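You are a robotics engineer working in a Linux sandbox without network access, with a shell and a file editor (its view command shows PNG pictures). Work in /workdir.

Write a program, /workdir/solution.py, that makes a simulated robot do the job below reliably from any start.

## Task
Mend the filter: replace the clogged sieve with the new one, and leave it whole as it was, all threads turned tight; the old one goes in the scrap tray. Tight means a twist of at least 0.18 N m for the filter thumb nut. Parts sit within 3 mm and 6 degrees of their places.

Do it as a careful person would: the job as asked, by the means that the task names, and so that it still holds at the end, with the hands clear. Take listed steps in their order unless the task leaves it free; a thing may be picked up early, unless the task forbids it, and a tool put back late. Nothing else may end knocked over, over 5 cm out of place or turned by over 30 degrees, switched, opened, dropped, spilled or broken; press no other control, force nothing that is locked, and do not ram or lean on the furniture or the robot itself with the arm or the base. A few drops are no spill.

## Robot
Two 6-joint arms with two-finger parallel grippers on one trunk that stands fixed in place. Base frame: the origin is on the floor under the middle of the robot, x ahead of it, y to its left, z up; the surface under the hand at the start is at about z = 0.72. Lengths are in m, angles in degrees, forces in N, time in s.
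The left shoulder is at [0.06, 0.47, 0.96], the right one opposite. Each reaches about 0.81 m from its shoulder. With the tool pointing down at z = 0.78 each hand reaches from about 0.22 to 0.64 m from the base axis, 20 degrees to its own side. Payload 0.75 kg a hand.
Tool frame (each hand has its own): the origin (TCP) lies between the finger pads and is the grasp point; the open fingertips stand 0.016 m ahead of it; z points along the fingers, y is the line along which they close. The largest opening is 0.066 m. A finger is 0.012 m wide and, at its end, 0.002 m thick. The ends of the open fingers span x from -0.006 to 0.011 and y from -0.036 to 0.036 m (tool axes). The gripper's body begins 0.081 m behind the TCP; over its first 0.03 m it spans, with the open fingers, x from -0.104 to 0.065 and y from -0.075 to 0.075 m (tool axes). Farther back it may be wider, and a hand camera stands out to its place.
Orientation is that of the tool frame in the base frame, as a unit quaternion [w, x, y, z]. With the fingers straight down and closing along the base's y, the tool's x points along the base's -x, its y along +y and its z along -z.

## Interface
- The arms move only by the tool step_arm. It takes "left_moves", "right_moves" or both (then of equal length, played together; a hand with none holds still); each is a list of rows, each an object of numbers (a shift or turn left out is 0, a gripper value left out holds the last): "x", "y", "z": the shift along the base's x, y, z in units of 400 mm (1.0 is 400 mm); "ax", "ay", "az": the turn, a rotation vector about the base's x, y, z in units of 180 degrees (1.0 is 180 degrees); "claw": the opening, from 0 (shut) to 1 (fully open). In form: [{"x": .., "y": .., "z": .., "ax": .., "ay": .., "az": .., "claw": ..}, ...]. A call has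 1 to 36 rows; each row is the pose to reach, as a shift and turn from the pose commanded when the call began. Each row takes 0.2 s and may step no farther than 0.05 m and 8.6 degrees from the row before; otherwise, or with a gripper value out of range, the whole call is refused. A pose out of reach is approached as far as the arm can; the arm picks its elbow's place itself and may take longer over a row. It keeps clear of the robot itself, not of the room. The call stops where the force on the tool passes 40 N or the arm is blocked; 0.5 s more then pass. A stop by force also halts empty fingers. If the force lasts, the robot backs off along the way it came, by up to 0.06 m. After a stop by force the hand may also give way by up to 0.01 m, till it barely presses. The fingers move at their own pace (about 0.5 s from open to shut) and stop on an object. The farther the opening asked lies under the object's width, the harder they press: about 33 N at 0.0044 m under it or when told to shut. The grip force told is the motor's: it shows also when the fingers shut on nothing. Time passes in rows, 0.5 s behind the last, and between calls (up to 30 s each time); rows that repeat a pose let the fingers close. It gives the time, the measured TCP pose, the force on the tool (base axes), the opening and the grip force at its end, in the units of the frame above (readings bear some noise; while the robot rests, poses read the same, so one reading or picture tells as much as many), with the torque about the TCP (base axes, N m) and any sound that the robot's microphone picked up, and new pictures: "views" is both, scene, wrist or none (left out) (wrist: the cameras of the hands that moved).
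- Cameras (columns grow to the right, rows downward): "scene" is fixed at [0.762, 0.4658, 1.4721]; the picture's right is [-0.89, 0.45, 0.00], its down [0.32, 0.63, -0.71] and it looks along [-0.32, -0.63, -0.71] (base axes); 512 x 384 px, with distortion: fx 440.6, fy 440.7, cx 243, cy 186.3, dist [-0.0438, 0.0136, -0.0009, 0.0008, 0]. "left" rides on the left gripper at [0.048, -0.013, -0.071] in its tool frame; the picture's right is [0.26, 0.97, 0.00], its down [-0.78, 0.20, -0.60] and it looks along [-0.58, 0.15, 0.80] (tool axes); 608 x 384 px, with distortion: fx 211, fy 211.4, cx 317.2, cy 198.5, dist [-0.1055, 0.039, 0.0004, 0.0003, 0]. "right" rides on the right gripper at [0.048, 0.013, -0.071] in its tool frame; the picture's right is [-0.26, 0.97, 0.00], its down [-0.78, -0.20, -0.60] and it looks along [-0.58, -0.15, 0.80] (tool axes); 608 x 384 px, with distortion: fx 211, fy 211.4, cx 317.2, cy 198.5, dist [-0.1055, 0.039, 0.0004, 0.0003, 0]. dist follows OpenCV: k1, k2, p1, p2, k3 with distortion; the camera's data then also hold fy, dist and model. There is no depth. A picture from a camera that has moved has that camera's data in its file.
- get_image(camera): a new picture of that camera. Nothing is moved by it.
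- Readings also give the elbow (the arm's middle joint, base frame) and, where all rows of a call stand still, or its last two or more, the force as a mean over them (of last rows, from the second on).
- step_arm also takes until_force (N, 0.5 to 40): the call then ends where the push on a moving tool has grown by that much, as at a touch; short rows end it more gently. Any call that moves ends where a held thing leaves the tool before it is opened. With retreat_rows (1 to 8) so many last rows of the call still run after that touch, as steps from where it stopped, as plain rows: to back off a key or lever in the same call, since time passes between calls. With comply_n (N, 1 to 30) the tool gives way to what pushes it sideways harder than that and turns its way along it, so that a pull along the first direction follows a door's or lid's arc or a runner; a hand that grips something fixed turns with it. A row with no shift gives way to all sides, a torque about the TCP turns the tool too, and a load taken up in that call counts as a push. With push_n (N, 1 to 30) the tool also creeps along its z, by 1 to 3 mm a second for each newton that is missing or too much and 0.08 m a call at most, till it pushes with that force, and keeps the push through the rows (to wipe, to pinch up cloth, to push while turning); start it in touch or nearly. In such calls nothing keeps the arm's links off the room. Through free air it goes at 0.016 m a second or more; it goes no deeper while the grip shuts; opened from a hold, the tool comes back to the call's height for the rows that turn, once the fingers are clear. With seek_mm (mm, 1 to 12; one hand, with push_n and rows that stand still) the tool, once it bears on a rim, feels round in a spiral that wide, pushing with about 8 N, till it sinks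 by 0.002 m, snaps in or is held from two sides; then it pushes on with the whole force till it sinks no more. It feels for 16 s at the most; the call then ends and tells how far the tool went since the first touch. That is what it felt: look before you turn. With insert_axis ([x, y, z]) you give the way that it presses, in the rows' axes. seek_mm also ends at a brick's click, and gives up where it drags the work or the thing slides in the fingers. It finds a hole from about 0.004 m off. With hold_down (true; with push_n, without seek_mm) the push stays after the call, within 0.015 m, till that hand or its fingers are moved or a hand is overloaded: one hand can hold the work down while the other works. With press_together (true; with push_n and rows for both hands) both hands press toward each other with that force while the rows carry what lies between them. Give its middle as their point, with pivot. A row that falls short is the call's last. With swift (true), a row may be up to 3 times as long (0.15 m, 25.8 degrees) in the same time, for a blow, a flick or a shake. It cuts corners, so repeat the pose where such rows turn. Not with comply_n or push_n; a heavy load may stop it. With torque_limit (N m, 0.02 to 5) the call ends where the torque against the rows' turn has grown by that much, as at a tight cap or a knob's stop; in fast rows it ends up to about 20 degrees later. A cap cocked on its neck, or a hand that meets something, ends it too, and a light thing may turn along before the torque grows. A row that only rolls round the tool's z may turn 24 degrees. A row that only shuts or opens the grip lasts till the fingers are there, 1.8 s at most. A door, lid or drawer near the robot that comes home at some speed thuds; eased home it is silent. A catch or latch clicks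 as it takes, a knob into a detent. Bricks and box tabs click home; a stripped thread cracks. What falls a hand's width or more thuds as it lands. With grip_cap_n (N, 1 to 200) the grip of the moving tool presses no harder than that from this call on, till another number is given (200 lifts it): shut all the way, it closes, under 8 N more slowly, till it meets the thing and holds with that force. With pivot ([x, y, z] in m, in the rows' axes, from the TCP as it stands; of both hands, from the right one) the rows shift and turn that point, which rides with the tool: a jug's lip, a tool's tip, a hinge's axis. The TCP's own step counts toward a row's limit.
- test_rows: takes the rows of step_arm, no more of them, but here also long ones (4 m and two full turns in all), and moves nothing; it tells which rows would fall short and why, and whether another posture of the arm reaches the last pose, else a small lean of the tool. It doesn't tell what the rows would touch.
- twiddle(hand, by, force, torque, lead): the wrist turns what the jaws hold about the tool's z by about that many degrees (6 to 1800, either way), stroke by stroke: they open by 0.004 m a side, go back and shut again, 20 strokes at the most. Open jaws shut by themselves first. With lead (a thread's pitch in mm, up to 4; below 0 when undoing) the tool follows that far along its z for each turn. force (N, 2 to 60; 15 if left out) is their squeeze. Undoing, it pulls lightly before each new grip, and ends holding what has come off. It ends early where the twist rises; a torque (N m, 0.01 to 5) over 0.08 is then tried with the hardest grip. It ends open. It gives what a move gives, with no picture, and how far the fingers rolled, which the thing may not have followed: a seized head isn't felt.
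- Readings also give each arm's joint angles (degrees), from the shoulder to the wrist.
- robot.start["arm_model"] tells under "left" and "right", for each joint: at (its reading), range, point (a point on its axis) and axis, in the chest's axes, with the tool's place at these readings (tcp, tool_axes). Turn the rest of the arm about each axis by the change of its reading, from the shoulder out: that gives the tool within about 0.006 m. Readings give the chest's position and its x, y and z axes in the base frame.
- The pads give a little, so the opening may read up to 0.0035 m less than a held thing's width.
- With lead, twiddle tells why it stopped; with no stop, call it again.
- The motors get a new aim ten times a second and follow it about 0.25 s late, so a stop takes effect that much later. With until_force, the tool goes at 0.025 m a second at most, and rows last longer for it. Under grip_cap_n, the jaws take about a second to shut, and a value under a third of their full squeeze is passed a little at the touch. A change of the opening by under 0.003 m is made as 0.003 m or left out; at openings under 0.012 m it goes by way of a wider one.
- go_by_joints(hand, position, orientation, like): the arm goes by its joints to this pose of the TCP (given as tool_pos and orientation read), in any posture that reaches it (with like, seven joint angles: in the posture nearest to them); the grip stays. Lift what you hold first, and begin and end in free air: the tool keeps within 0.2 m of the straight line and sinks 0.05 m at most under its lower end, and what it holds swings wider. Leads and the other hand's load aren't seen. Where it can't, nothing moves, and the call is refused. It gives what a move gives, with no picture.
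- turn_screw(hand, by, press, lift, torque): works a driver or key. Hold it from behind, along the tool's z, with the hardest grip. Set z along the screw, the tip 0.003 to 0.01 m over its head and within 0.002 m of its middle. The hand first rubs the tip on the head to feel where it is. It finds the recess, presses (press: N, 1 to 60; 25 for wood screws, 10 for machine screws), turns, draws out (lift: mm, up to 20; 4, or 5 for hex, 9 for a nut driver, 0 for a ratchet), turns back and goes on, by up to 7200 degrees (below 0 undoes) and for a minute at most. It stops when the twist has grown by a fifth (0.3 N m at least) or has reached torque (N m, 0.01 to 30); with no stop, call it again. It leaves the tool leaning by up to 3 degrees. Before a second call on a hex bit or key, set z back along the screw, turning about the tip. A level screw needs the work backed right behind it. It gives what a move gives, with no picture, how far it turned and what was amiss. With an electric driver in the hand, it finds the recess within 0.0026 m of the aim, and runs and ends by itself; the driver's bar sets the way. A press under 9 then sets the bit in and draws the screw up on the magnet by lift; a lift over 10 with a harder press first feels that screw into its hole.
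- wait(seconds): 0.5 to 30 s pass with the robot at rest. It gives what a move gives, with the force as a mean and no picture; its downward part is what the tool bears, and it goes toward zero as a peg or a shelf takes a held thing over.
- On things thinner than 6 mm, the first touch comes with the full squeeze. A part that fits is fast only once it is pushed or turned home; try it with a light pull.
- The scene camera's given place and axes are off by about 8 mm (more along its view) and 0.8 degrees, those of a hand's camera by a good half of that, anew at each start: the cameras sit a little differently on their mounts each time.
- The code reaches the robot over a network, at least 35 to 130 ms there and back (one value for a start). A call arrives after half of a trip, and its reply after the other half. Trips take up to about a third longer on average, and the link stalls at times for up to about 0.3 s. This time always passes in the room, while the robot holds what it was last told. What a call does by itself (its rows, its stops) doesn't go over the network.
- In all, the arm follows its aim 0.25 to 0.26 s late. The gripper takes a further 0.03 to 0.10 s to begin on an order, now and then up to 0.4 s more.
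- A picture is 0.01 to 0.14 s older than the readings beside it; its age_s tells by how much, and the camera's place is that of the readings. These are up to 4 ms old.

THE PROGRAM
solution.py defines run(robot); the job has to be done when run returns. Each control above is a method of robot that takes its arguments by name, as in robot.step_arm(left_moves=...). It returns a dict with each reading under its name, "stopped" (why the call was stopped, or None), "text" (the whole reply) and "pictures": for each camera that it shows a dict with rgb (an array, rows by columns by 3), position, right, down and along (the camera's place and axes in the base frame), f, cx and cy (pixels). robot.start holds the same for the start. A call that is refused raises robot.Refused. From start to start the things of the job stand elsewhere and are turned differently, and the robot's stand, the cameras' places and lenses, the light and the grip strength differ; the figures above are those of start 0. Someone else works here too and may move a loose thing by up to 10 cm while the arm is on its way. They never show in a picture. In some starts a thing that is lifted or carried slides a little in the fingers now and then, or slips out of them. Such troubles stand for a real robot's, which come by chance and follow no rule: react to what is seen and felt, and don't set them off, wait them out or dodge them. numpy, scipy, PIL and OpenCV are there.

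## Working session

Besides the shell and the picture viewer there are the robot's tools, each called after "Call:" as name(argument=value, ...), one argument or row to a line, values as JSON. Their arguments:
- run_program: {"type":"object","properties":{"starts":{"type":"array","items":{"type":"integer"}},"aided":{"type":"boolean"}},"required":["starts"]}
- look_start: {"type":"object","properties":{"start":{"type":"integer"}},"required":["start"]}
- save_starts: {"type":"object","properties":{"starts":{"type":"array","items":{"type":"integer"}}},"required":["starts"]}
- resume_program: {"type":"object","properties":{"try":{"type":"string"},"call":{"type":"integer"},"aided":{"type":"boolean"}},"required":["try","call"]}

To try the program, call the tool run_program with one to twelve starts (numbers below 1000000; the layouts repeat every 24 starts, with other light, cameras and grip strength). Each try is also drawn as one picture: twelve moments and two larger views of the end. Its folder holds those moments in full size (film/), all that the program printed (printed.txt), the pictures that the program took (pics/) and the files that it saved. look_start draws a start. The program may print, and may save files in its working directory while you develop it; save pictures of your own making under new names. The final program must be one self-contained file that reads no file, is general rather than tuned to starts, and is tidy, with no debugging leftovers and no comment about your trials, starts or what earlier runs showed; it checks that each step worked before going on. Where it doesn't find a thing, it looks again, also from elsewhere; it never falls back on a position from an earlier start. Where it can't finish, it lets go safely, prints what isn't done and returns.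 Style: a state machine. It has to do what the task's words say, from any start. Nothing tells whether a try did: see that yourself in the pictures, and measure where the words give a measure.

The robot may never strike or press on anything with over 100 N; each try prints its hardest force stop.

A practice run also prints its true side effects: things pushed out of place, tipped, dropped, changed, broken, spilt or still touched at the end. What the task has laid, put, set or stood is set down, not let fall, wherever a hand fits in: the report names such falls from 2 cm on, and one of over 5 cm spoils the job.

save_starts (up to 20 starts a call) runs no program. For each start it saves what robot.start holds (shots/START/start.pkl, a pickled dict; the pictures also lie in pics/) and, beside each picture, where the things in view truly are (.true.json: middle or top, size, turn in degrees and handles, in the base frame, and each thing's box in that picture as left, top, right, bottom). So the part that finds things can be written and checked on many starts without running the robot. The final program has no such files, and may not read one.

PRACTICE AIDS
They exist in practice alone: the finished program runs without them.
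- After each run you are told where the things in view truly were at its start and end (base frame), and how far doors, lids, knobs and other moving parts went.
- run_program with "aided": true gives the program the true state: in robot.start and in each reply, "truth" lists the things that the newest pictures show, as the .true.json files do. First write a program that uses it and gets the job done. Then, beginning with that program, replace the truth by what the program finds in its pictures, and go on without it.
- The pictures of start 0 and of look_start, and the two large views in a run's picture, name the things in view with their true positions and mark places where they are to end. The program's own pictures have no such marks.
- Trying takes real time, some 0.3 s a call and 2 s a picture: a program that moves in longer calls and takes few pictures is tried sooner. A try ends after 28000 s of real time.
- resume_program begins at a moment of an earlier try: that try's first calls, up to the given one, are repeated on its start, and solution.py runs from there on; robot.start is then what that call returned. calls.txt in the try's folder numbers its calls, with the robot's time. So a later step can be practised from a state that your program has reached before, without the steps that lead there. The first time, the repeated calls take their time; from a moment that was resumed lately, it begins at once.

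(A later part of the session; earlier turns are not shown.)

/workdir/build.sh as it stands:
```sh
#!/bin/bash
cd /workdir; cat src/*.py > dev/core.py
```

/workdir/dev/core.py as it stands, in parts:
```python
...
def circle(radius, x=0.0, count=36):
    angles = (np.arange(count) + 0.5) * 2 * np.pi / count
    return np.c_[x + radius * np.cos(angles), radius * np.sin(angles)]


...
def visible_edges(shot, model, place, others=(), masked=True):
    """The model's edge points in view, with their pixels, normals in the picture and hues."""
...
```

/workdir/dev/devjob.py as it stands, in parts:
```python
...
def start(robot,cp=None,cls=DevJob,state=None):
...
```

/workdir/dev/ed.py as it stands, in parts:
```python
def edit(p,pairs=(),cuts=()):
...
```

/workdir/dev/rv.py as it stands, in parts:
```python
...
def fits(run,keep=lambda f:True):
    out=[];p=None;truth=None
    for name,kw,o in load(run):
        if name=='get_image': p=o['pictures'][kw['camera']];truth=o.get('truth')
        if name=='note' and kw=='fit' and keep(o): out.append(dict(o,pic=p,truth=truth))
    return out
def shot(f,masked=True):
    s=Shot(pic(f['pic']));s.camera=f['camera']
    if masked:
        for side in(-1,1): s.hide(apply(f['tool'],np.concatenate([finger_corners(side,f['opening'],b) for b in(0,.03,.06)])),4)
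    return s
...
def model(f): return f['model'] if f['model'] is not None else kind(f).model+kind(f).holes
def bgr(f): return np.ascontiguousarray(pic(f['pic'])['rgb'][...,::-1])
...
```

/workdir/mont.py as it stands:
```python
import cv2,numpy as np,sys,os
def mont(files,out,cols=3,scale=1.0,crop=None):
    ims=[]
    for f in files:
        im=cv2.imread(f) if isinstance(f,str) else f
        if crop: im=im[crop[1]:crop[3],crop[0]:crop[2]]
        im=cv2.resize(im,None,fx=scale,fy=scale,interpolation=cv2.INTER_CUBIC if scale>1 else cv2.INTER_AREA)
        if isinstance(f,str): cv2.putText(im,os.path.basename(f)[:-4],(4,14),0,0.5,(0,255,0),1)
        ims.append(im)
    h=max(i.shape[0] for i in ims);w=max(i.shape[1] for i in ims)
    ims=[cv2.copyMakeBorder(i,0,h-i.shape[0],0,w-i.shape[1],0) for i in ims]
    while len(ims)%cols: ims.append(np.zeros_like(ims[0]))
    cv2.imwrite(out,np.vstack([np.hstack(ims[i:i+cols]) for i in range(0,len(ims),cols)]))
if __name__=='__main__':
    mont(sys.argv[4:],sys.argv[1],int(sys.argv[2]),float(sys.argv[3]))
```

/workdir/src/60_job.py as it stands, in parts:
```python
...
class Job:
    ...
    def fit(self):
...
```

```bash
cd /workdir && cat src/60_job.py
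```

```text
# --------------------------------------------------------------------------------------
# The job: a state machine. Each state is a method that returns the next one.
# --------------------------------------------------------------------------------------

HOVER = 0.04
TALLEST = BOARD_TOP + DOME.bulk[1].top      # the top of the tallest thing that may be moved
PITCH = 0.00125
STROKE = 165
MOST_SETBACKS = 25


class Setback(Exception):
    """A step did not come out as it should."""


class Job:
    def __init__(self, robot):
        self.robot, self.scene = robot, Scene()
        self.arms = [Arm(robot, side) for side in ("left", "right")]
        self.arm = self.part = self.hold = None
        self.measured, self.setbacks = [], 0
        self.scene_offset = np.eye(4)

    def run(self, state):
        while state is not None:
            self.checkpoint(state)  # DEV
            try:
                state = state()
            except (Setback, Interrupted, self.robot.Refused) as trouble:
                print("Setback:", trouble)
                self.setbacks += 1
                state = self.recover if self.setbacks < MOST_SETBACKS else None

    # ---- moving

    def use(self, arm):
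        """Make room for this arm."""
        for other in self.arms:
            if other is not arm:
                self.park(other)
        self.arm = arm
        return arm

    def park(self, arm):
        goal = hand_pose((0.3, 0.96 * arm.shoulder[1], 1.05), 0)
        if apart(arm.tool, goal) > 0.05:
            self.arm = arm
            self.travel(goal)

    def headroom(self, tool):
        """How far the fingertips and what they hold are over all loose things, wherever put."""
        lowest = [apply(tool, (0, 0, TIP))[2], apply(tool, CAMERA_CORNER)[2]]
        if self.hold is not None:
            lowest.append((tool @ inverse(self.hold))[2, 3])
        return min(lowest) - TALLEST

    def above(self, tool):
        """The pose over this one from which to go down to it."""
        return self.arm.near(shift(z=max(HOVER, 0.014 - self.headroom(tool))) @ tool)

    def travel(self, goal):
        """Take the hand to a pose by the lowest way that clears everything."""
        arm, start = self.arm, self.arm.tool
        held = self.part if self.hold is not None else None
        obstacles = self.scene.obstacles(held)

        def clearance(tool):
            gaps = [hand_gap(apply(inverse(tool), obstacles), max(arm.claw, arm.opening)),
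                    self.headroom(tool)]
            if held:
                points = apply(self.hold @ inverse(tool), obstacles)
                gaps += [block.gap(points).min() for block in held.kind.bulk]
            return min(gaps)

        for height in np.arange(min(start[2, 3], goal[2, 3]), 1.08, 0.008):
            up, over = (arm.near(shift(z=max(height - end[2, 3], 0)) @ end) for end in (start, goal))
            path = [arm.joints(up)] + arm.line(arm.joints(up), arm.joints(over), 0.015)
            if all(clearance(arm.tool_at(q)) > 0.013 for q in path):
                break
        if up[2, 3] - start[2, 3] > 0.003:
            arm.move(up)
        arm.move(over)
        if over[2, 3] - goal[2, 3] > 0.003:
            arm.move(arm.near(goal), pace=0.015)

    def hover(self, tool, height):
        """Steady the hand a little over a pose."""
        goal = self.arm.near(shift(z=height) @ tool)
        self.arm.move(goal, pace=0.012)
        self.arm.settle(goal, 0.0015, 0.003, 2)

    def lower(self, place, sway=0.0):
        """Put the held part on what lies under `place`; returns how far over it it rests."""
        self.arm.sink(shift(z=-0.008) @ place @ self.hold, sway, 0.002)
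        over = self.held_pose()[2, 3] - place[2, 3]
        self.say("rests %.1f" % (over * 1e3))  # DEV
        return over

    def lift(self, place, height):
        """Take up the part that the fingers have shut on at `place`; False if it is fast."""
        arm, part, tool = self.arm, self.part, self.arm.tool
        for pull in (0.008,) if part.state == THREADED else (0.008, 0.014, 0.02):
            arm.move(shift(z=pull) @ tool, pace=0.004, free=False)
            self.say("pull %.1f" % ((arm.tool[2, 3] - tool[2, 3]) * 1e3))  # DEV
            if arm.tool[2, 3] - tool[2, 3] > 0.0035:
                break
        else:
            return False
        hold = inverse(place) @ tool
        self.hold = hold @ shift(y=apply(inverse(hold), (0, 0, part.kind.tips))[1])
        part.state, part.pose, part.slack = HELD, None, (0.0, 0.0)
        arm.move(arm.near(shift(z=height) @ tool), pace=0.008)
        return True

    def release(self):
        self.arm.grip(self.part.kind.opening)
        self.hold = None
        self.arm.move(self.arm.near(shift(z=HOVER) @ self.arm.tool), pace=0.01)

    # ---- seeing

    def look(self):
        return self.arm.hide_fingers(self.arm.look())

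    def scene_shot(self):
        shot = Shot(self.robot.get_image(camera="scene")["pictures"]["scene"])
        shot.camera = self.scene_offset @ shot.camera
        return shot

    def held_pose(self):
        return self.arm.tool @ inverse(self.hold)

    def track(self, shot):
        """Correct the housing's pose, above all at the seat of the part at hand."""
        scene, part = self.scene, self.part
        point = (part.x, 0, part.kind.gates[0])
        held = [] if self.hold is None else [(part.kind.model, self.held_pose())]
        for far, hunts in ((1, 1), (4, 3), (20, 6)):
            doubt = spread([0.002 * far, 0.002 * far, 0.0007], [0.3, 0.3, 1 + 0.5 * far],
                           shift(*point))
            fit = locate(shot, scene.housing_model(), scene.housing, doubt, held, hunts, 0.55)
            self.say("track", fit, scene.housing)  # DEV
            if fit.quality > 0.45 and fit.count > 50:
                scene.housing = levelled(fit.pose, point, BOARD_TOP)
                return
        raise Setback("the housing doesn't show as it should")

    def examine(self, shot, part, heights):
        """Note how a fitted part sits in its play; returns how high over its seat it shows."""
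        scene, kind = self.scene, part.kind
        others = [(PLATE + CUP[:2], scene.housing)] if kind is not DOME else []
        fit = locate(shot, kind.model + kind.holes, scene.seat(part),
                     spread([0.0012, 0.0012, heights], [0.5, 0.5, 0.6], shift(z=kind.bulk[-1].top)),
                     others + scene.occluders(part), enough=0.6)
        self.say("examine " + part.name, fit, scene.seat(part))  # DEV
        if fit.quality < 0.5 or fit.count < 20:
            return None
        x, y, z = apply(inverse(scene.housing) @ fit.pose, (0, 0, kind.bulk[-1].top))
        part.slack = x - part.x, y
        return z - kind.bulk[-1].top - part.seat[2]

    def recognise(self, shot, part, guess):
        """The pose of a loose part if it stands upright near `guess`."""
        kind, scene = part.kind, self.scene
        point = (0, 0, kind.tips)
        fit = locate(shot, kind.model + kind.holes, guess,
                     spread([0.004, 0.004, 0.001], [0.5, 0.5, 3], shift(*point)),
                     scene.occluders(part) + [(PLATE + STUDS + CUP, scene.housing)])
        self.say("recognise " + part.name, fit, guess)  # DEV
        if fit.quality > 0.55 and fit.count >= 30:
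            return levelled(fit.pose, point, guess[2, 3])

    def candidates(self, shots, part):
        scene = self.scene
        found = spot(shots, part.kind, scene.board[:3, 3], 0.38, lambda xy: scene.vacant(xy, part))
        return [guess for score, guess in found if score > 0.55]

    def find(self, shot, part):
        """Look for a loose part where it was, then all over the picture."""
        place = None if part.pose is None else self.recognise(shot, part, part.pose)
        if place is None:
            for guess in self.candidates([shot], part):
                place = self.recognise(shot, part, guess)
                if place is not None:
                    break
        if place is not None:
            part.pose = place
        return place is not None

    def disturbed(self, shot):
        """Whether a loose thing near the hand has been moved; its new place is noted."""
        scene, changed = self.scene, False
        for part in scene.parts:
            before = part.pose
            if (part.state != LOOSE or before is None or apart(before, self.arm.tool) > 0.15
                    or part is scene.old):
                continue
            held = [] if self.hold is None else [(self.part.kind.model, self.held_pose())]
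            shown, whole = (len(visible_edges(shot, part.kind.model, before, *hidden)[0])
                            for hidden in ((scene.occluders(part) + held, True), ((), False)))
            if shown > 0.4 * whole and self.find(shot, part):
                if np.abs(apply(part.pose, part.kind.bulk[0].points()[:1] * (not part.kind.round))
                          - apply(before, part.kind.bulk[0].points()[:1] * (not part.kind.round))).max() > 0.008:
                    changed = True
                    print("MOVED", part.name)  # DEV
                else:
                    part.pose = before
        return changed

    def check_hold(self, shot):
        """See how the part lies in the fingers."""
        kind, pinch = self.part.kind, self.hold @ shift(z=PINCH)
        if abs(self.arm.opening - kind.width) > 0.004:
            raise Setback(f"the {self.part.name} has left the fingers")
        for doubt, hunts, needed in ((spread([0.0015, 0.0004, 0.001], [0.4, 1, 0.4], pinch), 1, 0.6),
                                     (spread([0.005, 0.0006, 0.005], [1, 8, 1], pinch), 3, 0.75)):
            fit = locate(shot, kind.model + kind.holes, self.held_pose(), doubt, (), hunts)
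            self.say("hold", fit, self.held_pose())  # DEV
            if fit.quality > needed:
                self.hold = inverse(fit.pose) @ self.arm.tool
                return

    # ---- states: getting to know the scene

    def find_filter(self):
        scene = self.scene
        shot = Shot(self.robot.start["pictures"]["scene"])
        score, place = spot_filter(shot, (0.48, 0.03), 0.42)[0]
        if score < 0.6:
            raise Setback("the filter doesn't show")
        scene.housing, scene.board = place, spot_board([shot], place)[1]
        return self.survey

    def survey(self):
        """Calibrate both arms on the filter, then map the board."""
        scene, rough = self.scene, self.scene.housing
        first, second = sorted(self.arms, key=lambda arm: arm.distance(rough))
        shots = self.measure(first, 0.1)
        self.scene_offset = shift(*(scene.housing - rough)[:3, 3])
        shots += self.measure(second, 0.0005)
        shots.append(self.scene_shot())
        scene.board = spot_board(shots, scene.housing)[1]
        for part in (scene.tray, scene.new):
            part.pose = next(iter(self.candidates(shots, part)), None)
        for part in (scene.bar, scene.ring, scene.dome):
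            part.berth = Planner(scene, self.arms, part).berth(first)
        return self.choose

    def measure(self, arm, leeway):
        """Calibrate an arm by looking at the filter from several sides; returns the pictures."""
        scene, model = self.scene, self.scene.housing_model()
        sightings, mounts, shots = [], [], []
        self.use(arm)
        for distance, roll, lean in ((0.15, 0, 0), (0.12, 70, 0), (0.12, 150, 0), (0.1, 0, 15),
                                     (0.12, -70, 0), (0.11, -150, 0), (0.1, 0, -8)):
            self.travel(arm.viewpoint(apply(scene.housing, (0, 0, 0.06)), distance, roll, lean))
            shot = arm.look()
            if len(mounts) < 4:
                shot.camera = inverse(arm.tool) @ shot.camera
                size = 1 if mounts else 2.5
                fit = locate(shot, finger_edges(arm.opening), np.eye(4), spread(
                    0.0024 * size, 0.25 * size, shift(*shot.camera[:3, 3])), hunts=3)
                self.say("fingers", fit, np.eye(4))  # DEV
                if fit.quality > 0.6:
                    mounts.append((inverse(shot.camera) @ fit.pose, fit.information))
                    scene.housing = arm.calibrate(sightings, mounts, scene.housing, leeway)
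                shot.camera = arm.camera_at(arm.q)
            shots.append((arm.hide_fingers(shot), arm.q))
            fit = self.sight_filter(shot, model, len(sightings) > 1)
            self.say("sight", fit, scene.housing)  # DEV
            if fit.quality > 0.62:
                sightings.append((arm.q, inverse(shot.camera) @ fit.pose, fit.information))
                scene.housing = arm.calibrate(sightings, mounts, scene.housing, leeway)
        if len(sightings) < 4 or not mounts:
            raise Setback(f"the {arm.side} hand's camera doesn't show the filter well enough")
        for shot, q in shots:
            shot.camera = arm.camera_at(q)
        return [shot for shot, _ in shots]

    def sight_filter(self, shot, model, trusted):
        housing, fits = self.scene.housing, []
        if trusted:
            frame = shift(*apply(inverse(housing), self.arm.tool[:3, 3]))
            fits.append(locate(shot, model, housing, spread(0.003, 1.2, frame), hunts=2))
        if not fits or fits[0].quality < 0.65:
            guess = spot_filter(shot, housing[:3, 3], 0.16)[0][1]
            if guess[:3, 0] @ housing[:3, 0] < 0:
                guess = guess @ pose(rot_z(180))
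            doubt = spread([0.004, 0.004, 0.007], [3.5, 3.5, 3], shift(z=0.093))
            fits.append(locate(shot, model, guess, doubt, hunts=5))
        return max(fits, key=lambda fit: fit.quality)

    def search(self):
        """Look for a loose part: from the scene camera, then from over the board."""
        scene, part = self.scene, self.part
        places = self.candidates([self.scene_shot()], part)
        places += [scene.board @ shift(x, y) for x in (0, -0.19, 0.19) for y in (-0.08, 0.08)]
        for place in places:
            arm = self.use(min(self.arms, key=lambda arm: arm.distance(place)))
            arm.claw = FULL_OPENING
            self.travel(arm.viewpoint(place[:3, 3], 0.16))
            if self.find(self.look(), part):
                return self.choose
        raise Setback(f"the {part.name} isn't to be found")

    # ---- states: deciding

    def choose(self):
        """The next step, by what is where."""
        scene = self.scene
        for self.part in (scene.tray, scene.new):
            if not self.part.fitted and self.part.pose is None:
                return self.search
        if scene.old.fitted:
            self.part = next(part for part in scene.cover[::-1] + [scene.old] if part.fitted)
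            return self.unscrew if self.part.kind is NUT else self.take
        if not scene.in_tray(scene.old.pose):
            self.part = scene.old
            return self.search if scene.old.pose is None else self.take
        for self.part in [scene.new] + scene.cover:
            if not self.part.fitted:
                return self.search if self.part.pose is None else self.take
            if self.part.kind is NUT and self.part.state == FITTED:
                return self.screw_on
        for self.part in scene.nuts:
            if self.part.state != TIGHT:
                return self.tighten
        return self.finish

    def recover(self):
        for arm in self.arms:
            arm.anchored = False
        return None

    def finish(self):
        for arm in self.arms:
            self.park(arm)

    # ---- states: moving parts

    def take(self):
        scene, part, kind = self.scene, self.part, self.part.kind
        planner, stance = Planner(scene, self.arms, part), Stance()
        if part is scene.old:
            stance, self.onward = planner.pick(planner.in_tray), self.scrap
        elif not scene.old.fitted and not part.fitted:
            stance, self.onward = planner.pick(planner.at_seat), self.fit
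        if stance.arm is None:
            stance, self.onward = planner.pick(planner.on_board), self.set_down
        if stance.arm is None:
            raise Setback(f"no hand can take the {part.name}")
        arm, planned = self.use(stance.arm), scene.where(part)
        arm.claw = kind.opening
        tool = stance.place @ stance.hold
        self.travel(self.above(tool))
        for height in (kind.bulk[-1].top - kind.tips + 0.006, 0.0, None):
            shot = self.look()
            if part.fitted:
                self.track(shot)
                self.examine(shot, part, 0.0005)
            elif not self.find(shot, part):
                part.pose = None
                return self.choose
            now = scene.where(part)
            place = (shift(*(now - planned)[:3, 3]) if kind.round
                     else now @ inverse(planned)) @ stance.place
            if apart(place @ stance.hold, tool) > (0.012 if height is not None else 0.003):
                return self.choose
            tool = place @ stance.hold
            if height:
                self.hover(tool, height)
            elif height is not None:
                arm.move(shift(z=0.002) @ tool, pace=0.008)
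                arm.settle(tool, 0.001, 0.0008, 1.0, point=np.array([0, 0, PINCH]))
        if abs(arm.clamp(kind.force) - kind.width) > 0.004:
            raise Setback(f"the fingers missed the {part.name}")
        if not self.lift(place, BOARD_TOP + kind.gates[0] + 0.008 - place[2, 3] if part.fitted else 0.02):
            raise Setback(f"the {part.name} doesn't come up")
        self.check_hold(self.look())
        return self.onward

    def set_down(self):
        return self.put(Planner(self.scene, self.arms, self.part).on_board(self.arm, self.hold))

    def scrap(self):
        return self.put(Planner(self.scene, self.arms, self.part).in_tray(self.arm, self.hold))

    def put(self, stance):
        arm, part = self.arm, self.part
        if stance.arm is None:
            raise Setback(f"there is no place for the {part.name}")
        self.travel(self.above(stance.place @ self.hold))
        for height in (0.035, 0.008):
            shot = self.look()
            self.check_hold(shot)
            if self.disturbed(shot):
                return self.onward
            self.hover(stance.place @ self.hold, height)
        if self.lower(stance.place) > 0.004:
            raise Setback(f"something is in the way of the {part.name}")
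        part.state, part.berth = LOOSE, None
        part.pose = levelled(self.held_pose(), (0, 0, 0), stance.place[2, 3])
        self.release()
        if not self.scene.in_tray(part.pose) and not self.find(self.look(), part):
            part.pose = None
        return self.choose

    def fit(self):
        scene, arm, part, kind = self.scene, self.arm, self.part, self.part.kind
        stance = Planner(scene, self.arms, part).at_seat(arm, self.hold)
        if stance.arm is None:
            self.onward = self.set_down
            return self.onward
        turn = pose((inverse(scene.housing) @ stance.place)[:3, :3])

        def place(height):
            aim = (scene.new.slack if part is scene.ring and height > CUP_TOP + 0.01 else
                   np.multiply(scene.dome.slack, 0.5) if part is scene.bar else (0, 0))
            return scene.housing @ shift(part.x + aim[0], aim[1], height) @ turn

        self.travel(place(kind.gates[0] + 0.02) @ self.hold)
        for gate in kind.gates:
            for offset in np.r_[[(0, 0)] * 3, circle(0.001, count=5), circle(0.002, count=6)]:
                arm.move(arm.near(place(gate + 0.005) @ self.hold), pace=0.006)
                shot = self.look()
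                self.check_hold(shot)
                self.track(shot)
                if self.enter(shift(*offset) @ place(gate), min(0.006, gate - kind.seat - part.rise)):
                    break
            else:
                raise Setback(f"the {part.name} doesn't go in")
        if self.lower(place(kind.seat + part.rise), 0.3) > 0.003:
            raise Setback(f"the {part.name} doesn't go home")
        part.state = FITTED
        self.release()
        shot = self.look()
        self.track(shot)
        self.examine(shot, part, 0.001)
        return self.choose

    def enter(self, gate, depth):
        """Feel the held part's foot in past a rim; returns whether it went in."""
        arm, foot = self.arm, inverse(self.hold)[:3, 3]
        arm.settle(shift(z=0.002) @ gate @ self.hold, 0.0006, 0.0012, 1.0, point=foot)
        self.say("over gate", Fit(self.held_pose(), 0, 0, 0), gate)  # DEV
        arm.sink(shift(z=-depth) @ gate @ self.hold, 0.45)
        self.say("in gate", Fit(self.held_pose(), 0, 0, 0), gate)  # DEV
        return self.held_pose()[2, 3] < gate[2, 3] - 0.45 * depth

    # ---- states: the nuts

    def nut_pose(self, roll):
        """The pose in which the fingers hold the nut with the wrist at this roll."""
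        arm, nut = self.arm, self.part
        point = apply(self.scene.seat(nut), (0, 0, NUT.tips + TIP - PINCH))
        tool = arm.near(hand_pose(point, heading(point - arm.shoulder)) @ shift(z=-PINCH), PINCH)
        dip = 0.02 * np.sin(np.radians(tilt(tool)))
        q = arm.joints(shift(z=max(dip + 0.002 - NUT.tips - nut.rise, 0)) @ tool)
        q[5] = roll
        return arm.tool_at(q)

    def go_to_nut(self, roll):
        seat = self.scene.seat(self.part)
        arm = self.use(min(self.arms, key=lambda arm: arm.distance(seat)))
        arm.claw = NUT.opening
        self.travel(self.above(self.nut_pose(roll)))
        self.track(self.look())
        self.hover(self.nut_pose(roll), 0.018)
        arm.move(shift(z=0.002) @ self.nut_pose(roll), pace=0.008)

    def grasp_nut(self, roll, force):
        arm = self.arm
        if abs(arm.q[5] - roll) > 20:
            arm.grip(NUT.opening)
            arm.move(shift(z=0.005) @ arm.tool)
            arm.grip(NUT.opening)
            arm.roll(roll)
        shot = self.look()
        self.track(shot)
        self.examine(shot, self.part, 0.0005)
        error = arm.settle(self.nut_pose(roll), 0.0007, 0.001, 1.5, point=np.array([0, 0, PINCH]))
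        if abs(arm.clamp(force) - NUT.width) > 0.004:
            raise Setback("the fingers missed the nut")
        self.say("grasped %.1f" % error)  # DEV

    def leave_nut(self):
        self.arm.grip(NUT.opening)
        self.arm.move(self.arm.near(shift(z=0.03) @ self.arm.tool), pace=0.01)

    def unscrew(self):
        nut = self.part
        self.go_to_nut(STROKE)
        for _ in range(14):
            self.grasp_nut(STROKE, 33 if nut.state == TIGHT else 14)
            if nut.state == TIGHT:
                self.arm.roll(STROKE - 40)
                self.say("broke")  # DEV
            self.arm.roll(-STROKE, grip_cap_n=14.0)
            nut.state, nut.rise = THREADED, min(nut.rise + PITCH * 2 * STROKE / 360, 0.008)
            if nut.rise > 0.0075:
                self.arm.clamp(NUT.force)
                place = self.scene.seat(nut)
                if self.lift(place, BOARD_TOP + STUD_TOP + 0.008 - place[2, 3]):
                    self.check_hold(self.look())
                    self.onward = self.set_down
                    return self.onward
        raise Setback("the nut doesn't come off")

    def screw_on(self):
        nut = self.part
        self.go_to_nut(-STROKE)
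        for _ in range(9):
            self.grasp_nut(-STROKE, 10)
            for roll in np.linspace(-STROKE, STROKE, 7)[1:]:
                self.arm.roll(roll, torque_limit=0.25)
                self.say("roll %.0f" % (roll - self.arm.q[5]), Fit(self.arm.tool, 0, 0, 0), self.nut_pose(roll))  # DEV
            nut.rise = max(nut.rise - PITCH * 2 * STROKE / 360, 0.0)
        return None

    def tighten(self):
        return None


def run(robot):
    job = Job(robot)
    job.run(job.find_filter)
```

```bash
cd /workdir && cat dev/devjob.py dev/harness.py dev/ed.py dev/show.sh dev/rv.py; ls runs/035_start3 runs/035_start3/cp; dev/show.sh 035_start3 170 | tail -30
```

```text
import core,pickle,io,time,copy
from core import *
from harness import *
KINDS={n:k for n,k in vars(core).items() if isinstance(k,Kind)}
class P(pickle.Pickler):
    def persistent_id(s,o):
        if isinstance(o,Logged): return 'robot'
        if isinstance(o,Kind): return [n for n,k in KINDS.items() if k is o][0]
        if isinstance(o,dict) and 'pictures' in o: return ('reply',{k:v for k,v in o.items() if k not in('pictures','truth','arm_model')})
class DevJob(Job):
    stop_at=None
    def checkpoint(s,state):
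        r=s.robot;name=state.__name__
        print('== %d t%.0f %s %s [%.0fs]'%(r.n,r.lastreply.get('time_s',0),name,(s.part.name+' %+.2f'%s.part.x) if s.part else '',time.process_time()),flush=True)
        if name!='choose':
            os.makedirs('cp',exist_ok=True)
            with open('cp/%04d_%s.pkl'%(r.n,name),'wb') as f: P(f).dump(({k:(v.__name__ if callable(v) and k!='robot' else v) for k,v in s.__dict__.items()},name))
    def say(s,text,fit=None,ref=None):
        a=s.arm;o=a.reply;t=''
        if fit is not None:
            d=untwist(inverse(ref)@fit.pose);t='q%.2f n%d [%.1f %.1f %.1f | %.1f %.1f %.1f]'%(fit.quality,fit.count,*(d[:3]*1e3),*d[3:])
        tr=''
        if s.part is not None and s.scene.housing is not None:
            c=s.robot.tr(s.part.name)
            if c: tr=str(min(c,key=lambda e:np.hypot(*(np.array(e[0][:2])-a.tool[:2,3])))).replace(' ','')
        print('  ',s.robot.n,a.side[0],text,t,'o%.1f'%(a.opening*1e3),'F',str(o[a.side+'_contact_force']).replace(' ',''),'Mz',o[a.side+'_moment'][2],tr)
        if fit is not None and fit.count: s.robot.note('fit',dict(text=text,n=s.robot.n,pose=fit.pose,ref=ref,part=s.part.name if s.part else None,camera=a.camera_at(a.q),tool=a.tool,q=a.q,side=a.side,housing=s.scene.housing,opening=a.opening,quality=fit.quality,model=s.scene.housing_model() if text in('track','sight') else None))
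def load_cp(path,robot):
    class U(pickle.Unpickler):
        def persistent_load(s,p): return robot if p=='robot' else p[1] if isinstance(p,tuple) else KINDS[p]
    return U(open(path,'rb')).load()
def start(robot,cp=None,cls=DevJob,state=None):
    robot=Logged(robot,int(os.path.basename(cp)[:4]) if cp else 0)
    import sys
    real=sys.stdout;sys.stdout=open('log.txt','w')
    try:
        if cp:
            d,name=load_cp('/workdir/runs/'+cp,robot);job=cls.__new__(cls)
            if not isinstance(d,dict): d=d.__dict__
            job.__dict__.update(d)
            if 'onward' in d: job.onward=getattr(job,d['onward'] if isinstance(d['onward'],str) else d['onward'].__name__)
        else: job,name=cls(robot),'find_filter'
        job.run(getattr(job,state or name))
    finally:
        robot.save();sys.stdout.close();sys.stdout=real
        L=open('log.txt').read().splitlines()
        for l in [l for l in L if not l.startswith(('==','  '))][-8:]+[l for l in L if l.startswith('==')][-1:]: print(l[:160])
import pickle,time,io,os,numpy as np
np.set_printoptions(precision=4,suppress=True,linewidth=170)
class Logged:
    def __init__(s,robot,n=0):
        s._r=robot;s.Refused=robot.Refused;s.start=robot.start;s.log=[('start',{},robot.start)];s.n=n;s.lastreply=robot.start;s.things={}
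    def __getattr__(s,n):
        def f(**kw):
            s.n+=1
            try: o=getattr(s._r,n)(**kw)
            except s.Refused as e:
                s.log.append((n,kw,('refused',str(e))));print('REFUSED',s.n,n,e);raise
            k=dict(o);k['n']=s.n
            if 'pictures' in k: k['pictures']={c:{a:(b if a!='rgb' else ('jpg',__import__('cv2').imencode('.png',np.asarray(b,np.uint8))[1])) for a,b in p.items()} for c,p in k['pictures'].items()}
            s.log.append((n,kw,k));s.lastreply=o
            if o.get('stopped'): print('STOPPED',s.n,o['stopped'])
            return o
        return f
    def note(s,k,v): s.log.append(('note',k,v))
    def save(s): pickle.dump(s.log,open('log.pkl','wb'))
    def tr(s,n):
        return [(t['centre'],t['yaw'],t['tilt']) for t in s.lastreply.get('truth',[]) if n in t['name'] and 'centre' in t]
def edit(p,pairs=(),cuts=()):
    p='/workdir/src/'+p;s=open(p).read()
    for a,b in pairs:
        assert a in s,a
        s=s.replace(a,b)
    for a,b,new in cuts:
        i=s.index(a);j=s.index(b,i);s=s[:i]+new+s[j:]
    open(p,'w').write(s)
#!/bin/bash
# compact log: show.sh run [from-pattern]
sed 's/[][,]/ /g' /workdir/runs/$1/log.txt | awk '/ sink /{printf "%s(%s,%s|%s %s) ",$2,$3,$4,$5,$8;s=1;next} {if(s)print "";s=0;print}' | tr -s ' ' | sed 's/ F .* Mz [-0-9.]*//' | cut -c1-${2:-220}
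import sys,pickle;sys.path.insert(0,'/workdir/dev');sys.path.insert(0,'/workdir')
from core import *
import core
from mont import mont
np.set_printoptions(precision=2,suppress=True,linewidth=170)
def load(run): return pickle.load(open(f'/workdir/runs/{run}/log.pkl','rb'))
def pic(p):
    p=dict(p)
    if isinstance(p['rgb'],tuple): p['rgb']=cv2.imdecode(p['rgb'][1],cv2.IMREAD_COLOR)
    return p
def fits(run,keep=lambda f:True):
    out=[];p=None;truth=None
    for name,kw,o in load(run):
        if name=='get_image': p=o['pictures'][kw['camera']];truth=o.get('truth')
        if name=='note' and kw=='fit' and keep(o): out.append(dict(o,pic=p,truth=truth))
    return out
def shot(f,masked=True):
    s=Shot(pic(f['pic']));s.camera=f['camera']
    if masked:
        for side in(-1,1): s.hide(apply(f['tool'],np.concatenate([finger_corners(side,f['opening'],b) for b in(0,.03,.06)])),4)
    return s
KN={'scrap tray':'TRAY','clogged sieve':'OLD_SIEVE','new sieve':'NEW_SIEVE','baffle ring':'RING','filter dome':'DOME','clamp bar':'BAR','thumb nut':'NUT'}
def kind(f): return getattr(core,KN[f['part']])
def model(f): return f['model'] if f['model'] is not None else kind(f).model+kind(f).holes
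def bgr(f): return np.ascontiguousarray(pic(f['pic'])['rgb'][...,::-1])
def crop(f,mod=None,place=None,half=80,scale=3,dots=True,at=(0,0,.02),label=None):
    s=shot(f);mod=model(f) if mod is None else mod;place=f['pose'] if place is None else place
    im=cv2.resize(bgr(f),None,fx=scale,fy=scale,interpolation=cv2.INTER_CUBIC)
    if dots:
        for a in visible_edges(s,mod,place)[1]: cv2.circle(im,(int((a[0]+.5)*scale),int((a[1]+.5)*scale)),1,(0,255,0),-1)
    c=np.clip(s.project(apply(place,at)).astype(int),half,s.size-half)
    im=im[(c[1]-half)*scale:(c[1]+half)*scale,(c[0]-half)*scale:(c[0]+half)*scale].copy()
    cv2.putText(im,label or '%s %d q%.2f'%(f['text'],f['n'],f['quality']),(4,14),0,.5,(0,255,255),1);return im
def dump(run,a,b,side='right',what=('nut',)):
    for name,kw,o in load(run):
        if isinstance(o,dict) and a<=o.get('n',-1)<=b and side+'_tool_pos' in o and name!='note':
            rows=kw.get(side+'_moves') or [{}]
            tr=[(t['centre'],t['yaw'],t['tilt']) for t in o.get('truth',[]) if any(w in t['name'] for w in what) and 'centre' in t]
            print(o['n'],name[:4],len(rows),o[side+'_tool_pos'],'q',o[side+'_joint angles'][-1],'o',o[side+'_opening'],'g',o[side+'_grip_force'],'F',o[side+'_contact_force'],'Mz',o[side+'_moment'][2],o['stopped'] or '',str(tr).replace(' ',''))
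runs/035_start3:
calls.txt
cp
film
film.png
log.pkl
log.txt
pics
printed.txt
solution.py

runs/035_start3/cp:
0341_take.pkl
0354_scrap.pkl
0370_take.pkl
0383_fit.pkl
0415_take.pkl
0429_fit.pkl
0462_take.pkl
0475_fit.pkl
0521_take.pkl
0534_fit.pkl
0538_recover.pkl
 475 l hold q0.65 n50 -0.1 -0.1 0.4 | -0.0 0.1 -0.0 o20.3 ( 0.499 0.296 0.787 -70.0 1)
== 475 t0 fit filter dome +0.00 5s 
 480 l hold q0.68 n50 -0.5 -0.2 0.3 | -0.1 0.4 0.0 o20.3 ( 0.496 0.138 0.825 -100.0 0)
 480 l track q0.60 n222 0.0 -0.3 0.1 | -0.2 0.0 -0.1 o20.3 ( 0.496 0.138 0.825 -100.0 0)
 483 l over gate q0.00 n0 0.5 -0.1 1.5 | -0.2 0.2 -0.3 o20.3 ( 0.496 0.137 0.822 -100.0 1)
z134.5(0.5,0.6|0.8 0.0) z133.4(0.1,0.3|0.6 0.9) z130.4(-2.3,0.2|-1.5 -0.7) z130.7(-1.4,0.5|-0.2 0.0) z129.5(-1.2,0.7|-0.5 -0.9) z128.7(-2.2,0.5|-0.4 -0.5) z129.2(0.1,1.7|
 491 l in gate q0.00 n0 -0.4 0.4 -6.1 | -0.0 0.1 0.4 o20.3 ( 0.496 0.138 0.814 -100.0 0)
 493 l hold q0.69 n50 -0.3 -0.1 0.3 | -0.1 0.2 0.0 o20.3 ( 0.495 0.138 0.815 -100.0 0)
 493 l track q0.60 n211 0.2 0.2 -0.1 | 0.0 0.0 0.0 o20.3 ( 0.495 0.138 0.815 -100.0 0)
 495 l over gate q0.00 n0 -0.2 0.3 3.1 | 0.0 0.4 0.1 o20.3 ( 0.496 0.138 0.813 -100.0 0)
z124.2(-1.9,0.2|-0.9 0.6) z123.7(-0.8,-0.1|-0.4 1.3) z122.6(-0.3,0.3|-0.6 0.9) z121.9(-0.3,-0.|-0.4 1.6) z121.4(-0.5,-0.|0. 0.8) z121.0(-0.5,-0.|0.5 1.2) z118.5(-0.3,0.1|
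 505 l in gate q0.00 n0 -0.7 -0.1 -6.0 | 0.0 0.2 -0.1 o20.3 ( 0.496 0.138 0.804 -100.0 0)
z112.1(-0.8,-0.|-2.8 0.7) z109.4(-0.5,0.|-3.5 0.7) z106.3(-1.3,0.|-4.7 0.9) z105.3(-1.2,0.2|-3.8 0.7) z102.6(-0.6,0.4|-4.5 1.4) z100.8(-1.4,0.5|-4.4 1.4) z99.4(-1.7,-0.2|
 518 l rests 1.1 o20.3 ( 0.496 0.138 0.782 -100.0 0)
 521 l track q0.72 n133 -0.1 -0.4 -0.1 | 0.1 0.1 0.2 o40.3 ( 0.496 0.138 0.782 -100.0 0)
 521 l examine filter dome q0.76 n98 0.2 0.1 0.2 | 0.2 -0.1 0.0 o40.3 ( 0.496 0.138 0.782 -100.0 0)
== 521 t0 choose filter dome +0.00 6s 
== 521 t0 take clamp bar +0.00 6s 
 523 l recognise clamp bar q0.96 n132 -0.2 -0.4 0.6 | 0.0 -0.1 0.1 o50.0 ( 0.37 0.115 0.734 -82.0 0)
 526 l recognise clamp bar q0.95 n125 0.3 0.5 0.7 | -0.0 0.2 -0.1 o50.0 ( 0.37 0.115 0.734 -82.0 0)
 530 l recognise clamp bar q0.93 n124 -0.0 0.1 0.7 | 0.0 0.3 0.0 o50.0 ( 0.37 0.115 0.734 -82.0 0)
 532 l pull 7.8 o31.5 ( 0.371 0.115 0.742 -82.0 0)
 534 l hold q0.93 n88 0.1 0.1 0.8 | -0.1 0.2 -0.1 o31.5 ( 0.37 0.116 0.754 -82.0 0)
== 534 t0 fit clamp bar +0.00 6s 
 538 l hold q0.90 n88 -0.0 -0.0 -0.0 | -0.1 -0.0 0.0 o31.5 ( 0.497 0.138 0.843 -101.0 0)
 538 l track q0.83 n36 -0.4 0.8 0.0 | 0.0 0.0 -0.2 o31.5 ( 0.497 0.138 0.843 -101.0 0)
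 538 l track q0.83 n36 -0.4 0.8 0.0 | 0.0 0.0 -0.3 o31.5 ( 0.497 0.138 0.843 -101.0 0)
 538 l track q0.83 n36 -0.5 0.8 0.0 | 0.0 0.0 -0.3 o31.5 ( 0.497 0.138 0.843 -101.0 0)
Setback: the housing doesn't show as it should
== 538 t0 recover clamp bar +0.00 6s 
```

```bash
cd /workdir && cat > tmp/v.py <<'E'
import sys;sys.path.insert(0,'/workdir/dev')
from rv import *
f=fits('035_start3',lambda f:f['text']=='track')[-1]
s=shot(f);im=cv2.resize(bgr(f),None,fx=2,fy=2,interpolation=cv2.INTER_CUBIC)
for a in visible_edges(s,f['model'],f['pose'])[1]: cv2.circle(im,(int((a[0]+.5)*2),int((a[1]+.5)*2)),1,(0,255,0),-1)
cv2.imwrite('tmp/o.png',im)
E
python3 tmp/v.py
```

```text
(no output)
```

View /workdir/tmp/o.png

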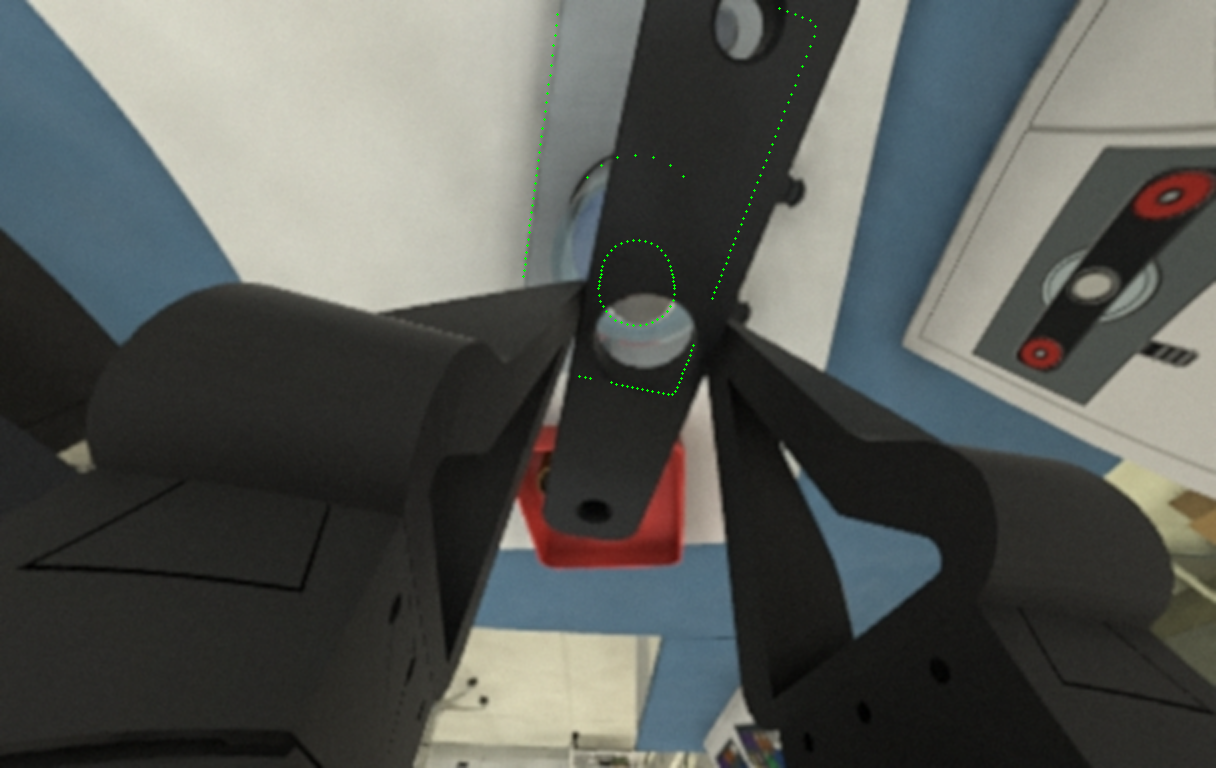

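```bash
cd /workdir && python3 - <<'E'
import sys;sys.path.insert(0,'dev')
from ed import edit
edit('60_job.py',[("fit.quality > 0.45 and fit.count > 50","fit.quality > 0.45 and fit.count > (20 if held else 50)")])
E
./build.sh; cat > solution.py <<'E'
import sys;sys.path.insert(0,'/workdir/dev')
from devjob import *
def run(robot): start(robot,cp='035_start3/cp/0534_fit.pkl')
E
sed -n 530,540p runs/035_start3/calls.txt | cut -c1-150
```

```text
530 737.2 s get_image
531 738.5 s step_arm
532 739.7 s step_arm
533 740.8 s step_arm
534 740.9 s get_image
535 742.2 s step_arm
536 744.0 s step_arm
537 745.3 s step_arm
538 745.5 s get_image
```

Call:
resume_program(
  try="035_start3",
  call=534,
  aided=true,
)

```text
start 3: the program ran to its end; ended at 859 s after 81 calls; force stops 0; side effects: none; picture: runs/036_start3/film.png
truly, at the start (base frame, m): filter housing middle [0.508, 0.137, 0.78], turned -99.0 degrees; new sieve middle [0.408, 0.401, 0.755], turned -83.0 degrees; baffle ring middle [0.497, 0.139, 0.775], turned -99.0 degrees; filter dome middle [0.497, 0.139, 0.782], turned -99.0 degrees; clamp bar middle [0.497, 0.139, 0.81], turned -99.0 degrees; filter thumb nut middle [0.506, 0.198, 0.823], turned -99.0 degrees; filter thumb nut middle [0.487, 0.08, 0.823], turned -99.0 degrees; scrap tray top [0.485, -0.048, 0.732], turned -83.0 degrees; filter service board middle [0.438, 0.162, 0.724], turned -83.0 degrees; scrap tray middle [0.485, -0.048, 0.74], turned -83.0 degrees
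truly, at the end (base frame, m): filter housing middle [0.505, 0.137, 0.78], turned -101.0 degrees; baffle ring middle [0.495, 0.139, 0.775], turned -100.0 degrees; filter dome middle [0.495, 0.138, 0.782], turned -100.0 degrees; clamp bar middle [0.495, 0.138, 0.81], turned -101.0 degrees; filter thumb nut middle [0.419, 0.318, 0.735], turned -134.0 degrees; filter thumb nut middle [0.483, 0.08, 0.831], turned 164.0 degrees; clogged sieve middle [0.463, -0.018, 0.759], turned -121.0 degrees; scrap tray top [0.485, -0.048, 0.732], turned -83.0 degrees; filter service board middle [0.438, 0.162, 0.724], turned -83.0 degrees; scrap tray middle [0.485, -0.048, 0.74], turned -83.0 degrees; filter leaflet middle [0.751, 0.289, 0.853], turned -90.0 degrees; cassette set-up board middle [0.66, 0.16, 0.525], turned -90.0 degrees
Setback: the housing doesn't show as it should
== 615 t0 recover thumb nut -0.06 [5s]
```

```bash
cd /workdir && dev/show.sh 036_start3 400 | cut -c1-400; cat runs/036_start3/printed.txt | tail -5
```

```text
== 534 t741 fit clamp bar +0.00 1s 
 538 l hold q0.93 n88 0.0 -0.0 -0.0 | -0.1 0.0 0.0 o31.5 ( 0.497 0.139 0.843 -101.0 0)
 538 l track q0.77 n36 -0.3 1.1 0.0 | 0.0 0.0 -0.1 o31.5 ( 0.497 0.139 0.843 -101.0 0)
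 542 l over gate q0.00 n0 0.0 -0.5 3.0 | 0.8 -0.0 0.1 o31.5 ( 0.496 0.138 0.842 -101.0 1)
z124.7(0.6,0.6|-1.1 -1.7) z123.4(-1.8,1.2|-1.5 -3.9) z123.4(-0.2,0.3|-0.6 -2.1) z122.7(-1.,0.7|-0.4 -2.9) z121.7(0.6,0.4|-0.4 -2.2) z119.7(-0.4,0.|-1.5 -2.7) z119.3(0.1,-0.3|-1. -2.8) z117.7(-0.8,-0.1|-1.7 -2.1) z116.7(-0.8,0.1|-1.8 -2.9) z116.7(-0.3,0.1|-0.9 -2.1) 
 552 l in gate q0.00 n0 0.2 0.2 -6.9 | -0.1 -0.1 0.0 o31.5 ( 0.495 0.138 0.832 -101.0 0)
 554 l hold q0.87 n88 -0.0 0.0 0.1 | -0.1 0.1 -0.0 o31.5 ( 0.495 0.138 0.832 -101.0 0)
 554 l track q0.76 n34 -0.1 -0.2 -0.0 | -0.0 0.0 -0.2 o31.5 ( 0.495 0.138 0.832 -101.0 0)
 555 l over gate q0.00 n0 -0.3 -0.1 1.8 | -0.2 0.1 -0.0 o31.5 ( 0.495 0.138 0.827 -101.0 0)
z108.4(-0.1,0.6|-2.9 1.9) z106.5(-1.4,0.9|-3.9 1.0) z105.0(-1.3,0.9|-4.4 0.3) z104.3(-1.1,0.4|-4.1 0.6) z103.6(-1.2,0.6|-3.9 1.1) z102.1(-1.,0.8|-4.4 0.6) z102.0(-0.8,0.6|-3.5 1.1) z101.7(-0.4,0.6|-2.8 1.7) 
 563 l in gate q0.00 n0 0.7 0.1 -8.8 | 0.1 -0.2 0.2 o31.5 ( 0.495 0.139 0.817 -101.0 0)
z96.9(-1.2,-0.5|-2.9 0.7) z95.1(-0.9,-0.5|-2.8 3.0) z95.0(-0.3,-0.6|-1. 3.5) z95.0(-0.3,-0.6|0.9 4.0) z94.9(0.2,-0.5|2.7 7.4) 
 568 l rests 0.3 o31.5 ( 0.495 0.138 0.81 -101.0 0)
 571 l track q0.76 n225 0.1 -0.3 0.1 | 0.2 0.1 0.2 o50.4 ( 0.495 0.138 0.81 -101.0 0)
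 571 l examine clamp bar q0.90 n113 -0.4 0.0 0.1 | -0.0 0.0 0.0 o50.4 ( 0.495 0.138 0.81 -101.0 0)
== 571 t0 choose clamp bar +0.00 2s 
== 571 t0 take thumb nut -0.06 2s 
 575 l recognise thumb nut q0.86 n66 0.2 0.7 -0.4 | 0.0 0.0 0.1 o45.5 ( 0.356 -0.023 0.735 150.0 0)
 577 l recognise thumb nut q0.96 n66 -0.4 -1.2 0.7 | -0.0 -0.0 0.0 o45.5 ( 0.356 -0.023 0.735 150.0 0)
 584 l recognise thumb nut q0.91 n66 0.3 -0.1 0.6 | 0.1 -0.0 0.0 o45.5 ( 0.356 -0.023 0.735 150.0 0)
 586 l pull 7.1 o25.2 ( 0.356 -0.022 0.743 148.0 0)
 588 l hold q0.94 n44 0.3 0.2 0.7 | -0.0 -0.2 -0.0 o25.2 ( 0.357 -0.022 0.755 148.0 0)
== 588 t0 fit thumb nut -0.06 2s 
 592 l hold q0.94 n44 -0.3 -0.0 0.5 | 0.0 0.0 0.0 o25.2 ( 0.484 0.079 0.847 165.0 0)
 592 l track q0.72 n144 -0.0 -0.3 0.6 | -0.0 -0.0 0.4 o25.2 ( 0.484 0.079 0.847 165.0 0)
 597 l over gate q0.00 n0 0.1 0.3 2.4 | 0.0 -0.0 0.1 o25.2 ( 0.485 0.079 0.843 166.0 0)
z120.9(-1.9,-0.4|-5.3 -0.1) z118.8(-1.7,-0.4|-6.4 0.7) z119.3(-1.9,-0.5|-5. -2.4) z118.6(-1.9,-0.5|-4.8 -0.8) z116.6(-1.7,-0.5|-5.8 1.0) z115.4(-1.6,-0.8|-6.1 -0.4) z115.3(-1.7,-0.8|-5.3 0.2) z115.3(-1.6,-0.7|-4.4 1.5) z115.3(-1.6,-0.7|-3.4 1.3) 
 606 l in gate q0.00 n0 -1.5 -0.7 -9.4 | -0.1 0.4 -0.0 o24.8 ( 0.483 0.08 0.831 164.0 0)
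z115.3(-0.2,-0.2|1.9 7.0) 
 607 l rests -0.4 o24.8 ( 0.483 0.08 0.831 164.0 0)
 610 l track q0.67 n194 0.3 -0.3 0.2 | -0.2 0.0 -0.5 o45.1 ( 0.483 0.08 0.831 164.0 0)
 610 l examine thumb nut q0.90 n66 0.1 0.9 0.2 | 0.1 0.0 -0.0 o45.1 ( 0.483 0.08 0.831 164.0 0)
== 610 t0 choose thumb nut -0.06 3s 
== 610 t0 screw_on thumb nut -0.06 3s 
 612 l track q0.51 n178 -0.3 0.1 0.1 | 0.1 -0.1 -0.0 o45.1 ( 0.483 0.08 0.831 164.0 0)
 615 l track q0.43 n153 -0.1 1.3 -0.2 | 0.2 -0.1 1.3 o45.1 ( 0.483 0.08 0.831 164.0 0)
 615 l track q0.43 n156 -0.4 -1.1 -0.1 | 0.2 0.0 -0.9 o45.1 ( 0.483 0.08 0.831 164.0 0)
 615 l track q0.43 n156 -0.5 -1.2 -0.2 | 0.2 0.1 -1.1 o45.1 ( 0.483 0.08 0.831 164.0 0)
Setback: the housing doesn't show as it should
== 615 t0 recover thumb nut -0.06 5s 
Setback: the housing doesn't show as it should
== 615 t0 recover thumb nut -0.06 [5s]
```

```bash
cd /workdir && cat > tmp/v.py <<'E'
import sys;sys.path.insert(0,'/workdir/dev')
from rv import *
f=fits(sys.argv[1],lambda f:f['text'].startswith(sys.argv[2]) and f['n']==int(sys.argv[3]))[0]
s=shot(f);im=cv2.resize(bgr(f),None,fx=2,fy=2,interpolation=cv2.INTER_CUBIC)
for a in visible_edges(s,model(f),f['pose'])[1]: cv2.circle(im,(int((a[0]+.5)*2),int((a[1]+.5)*2)),1,(0,255,0),-1)
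cv2.imwrite('tmp/o.png',im)
E
cp tmp/v.py dev/vfit.py; python3 dev/vfit.py 036_start3 track 615
```

```text
(no output)
```

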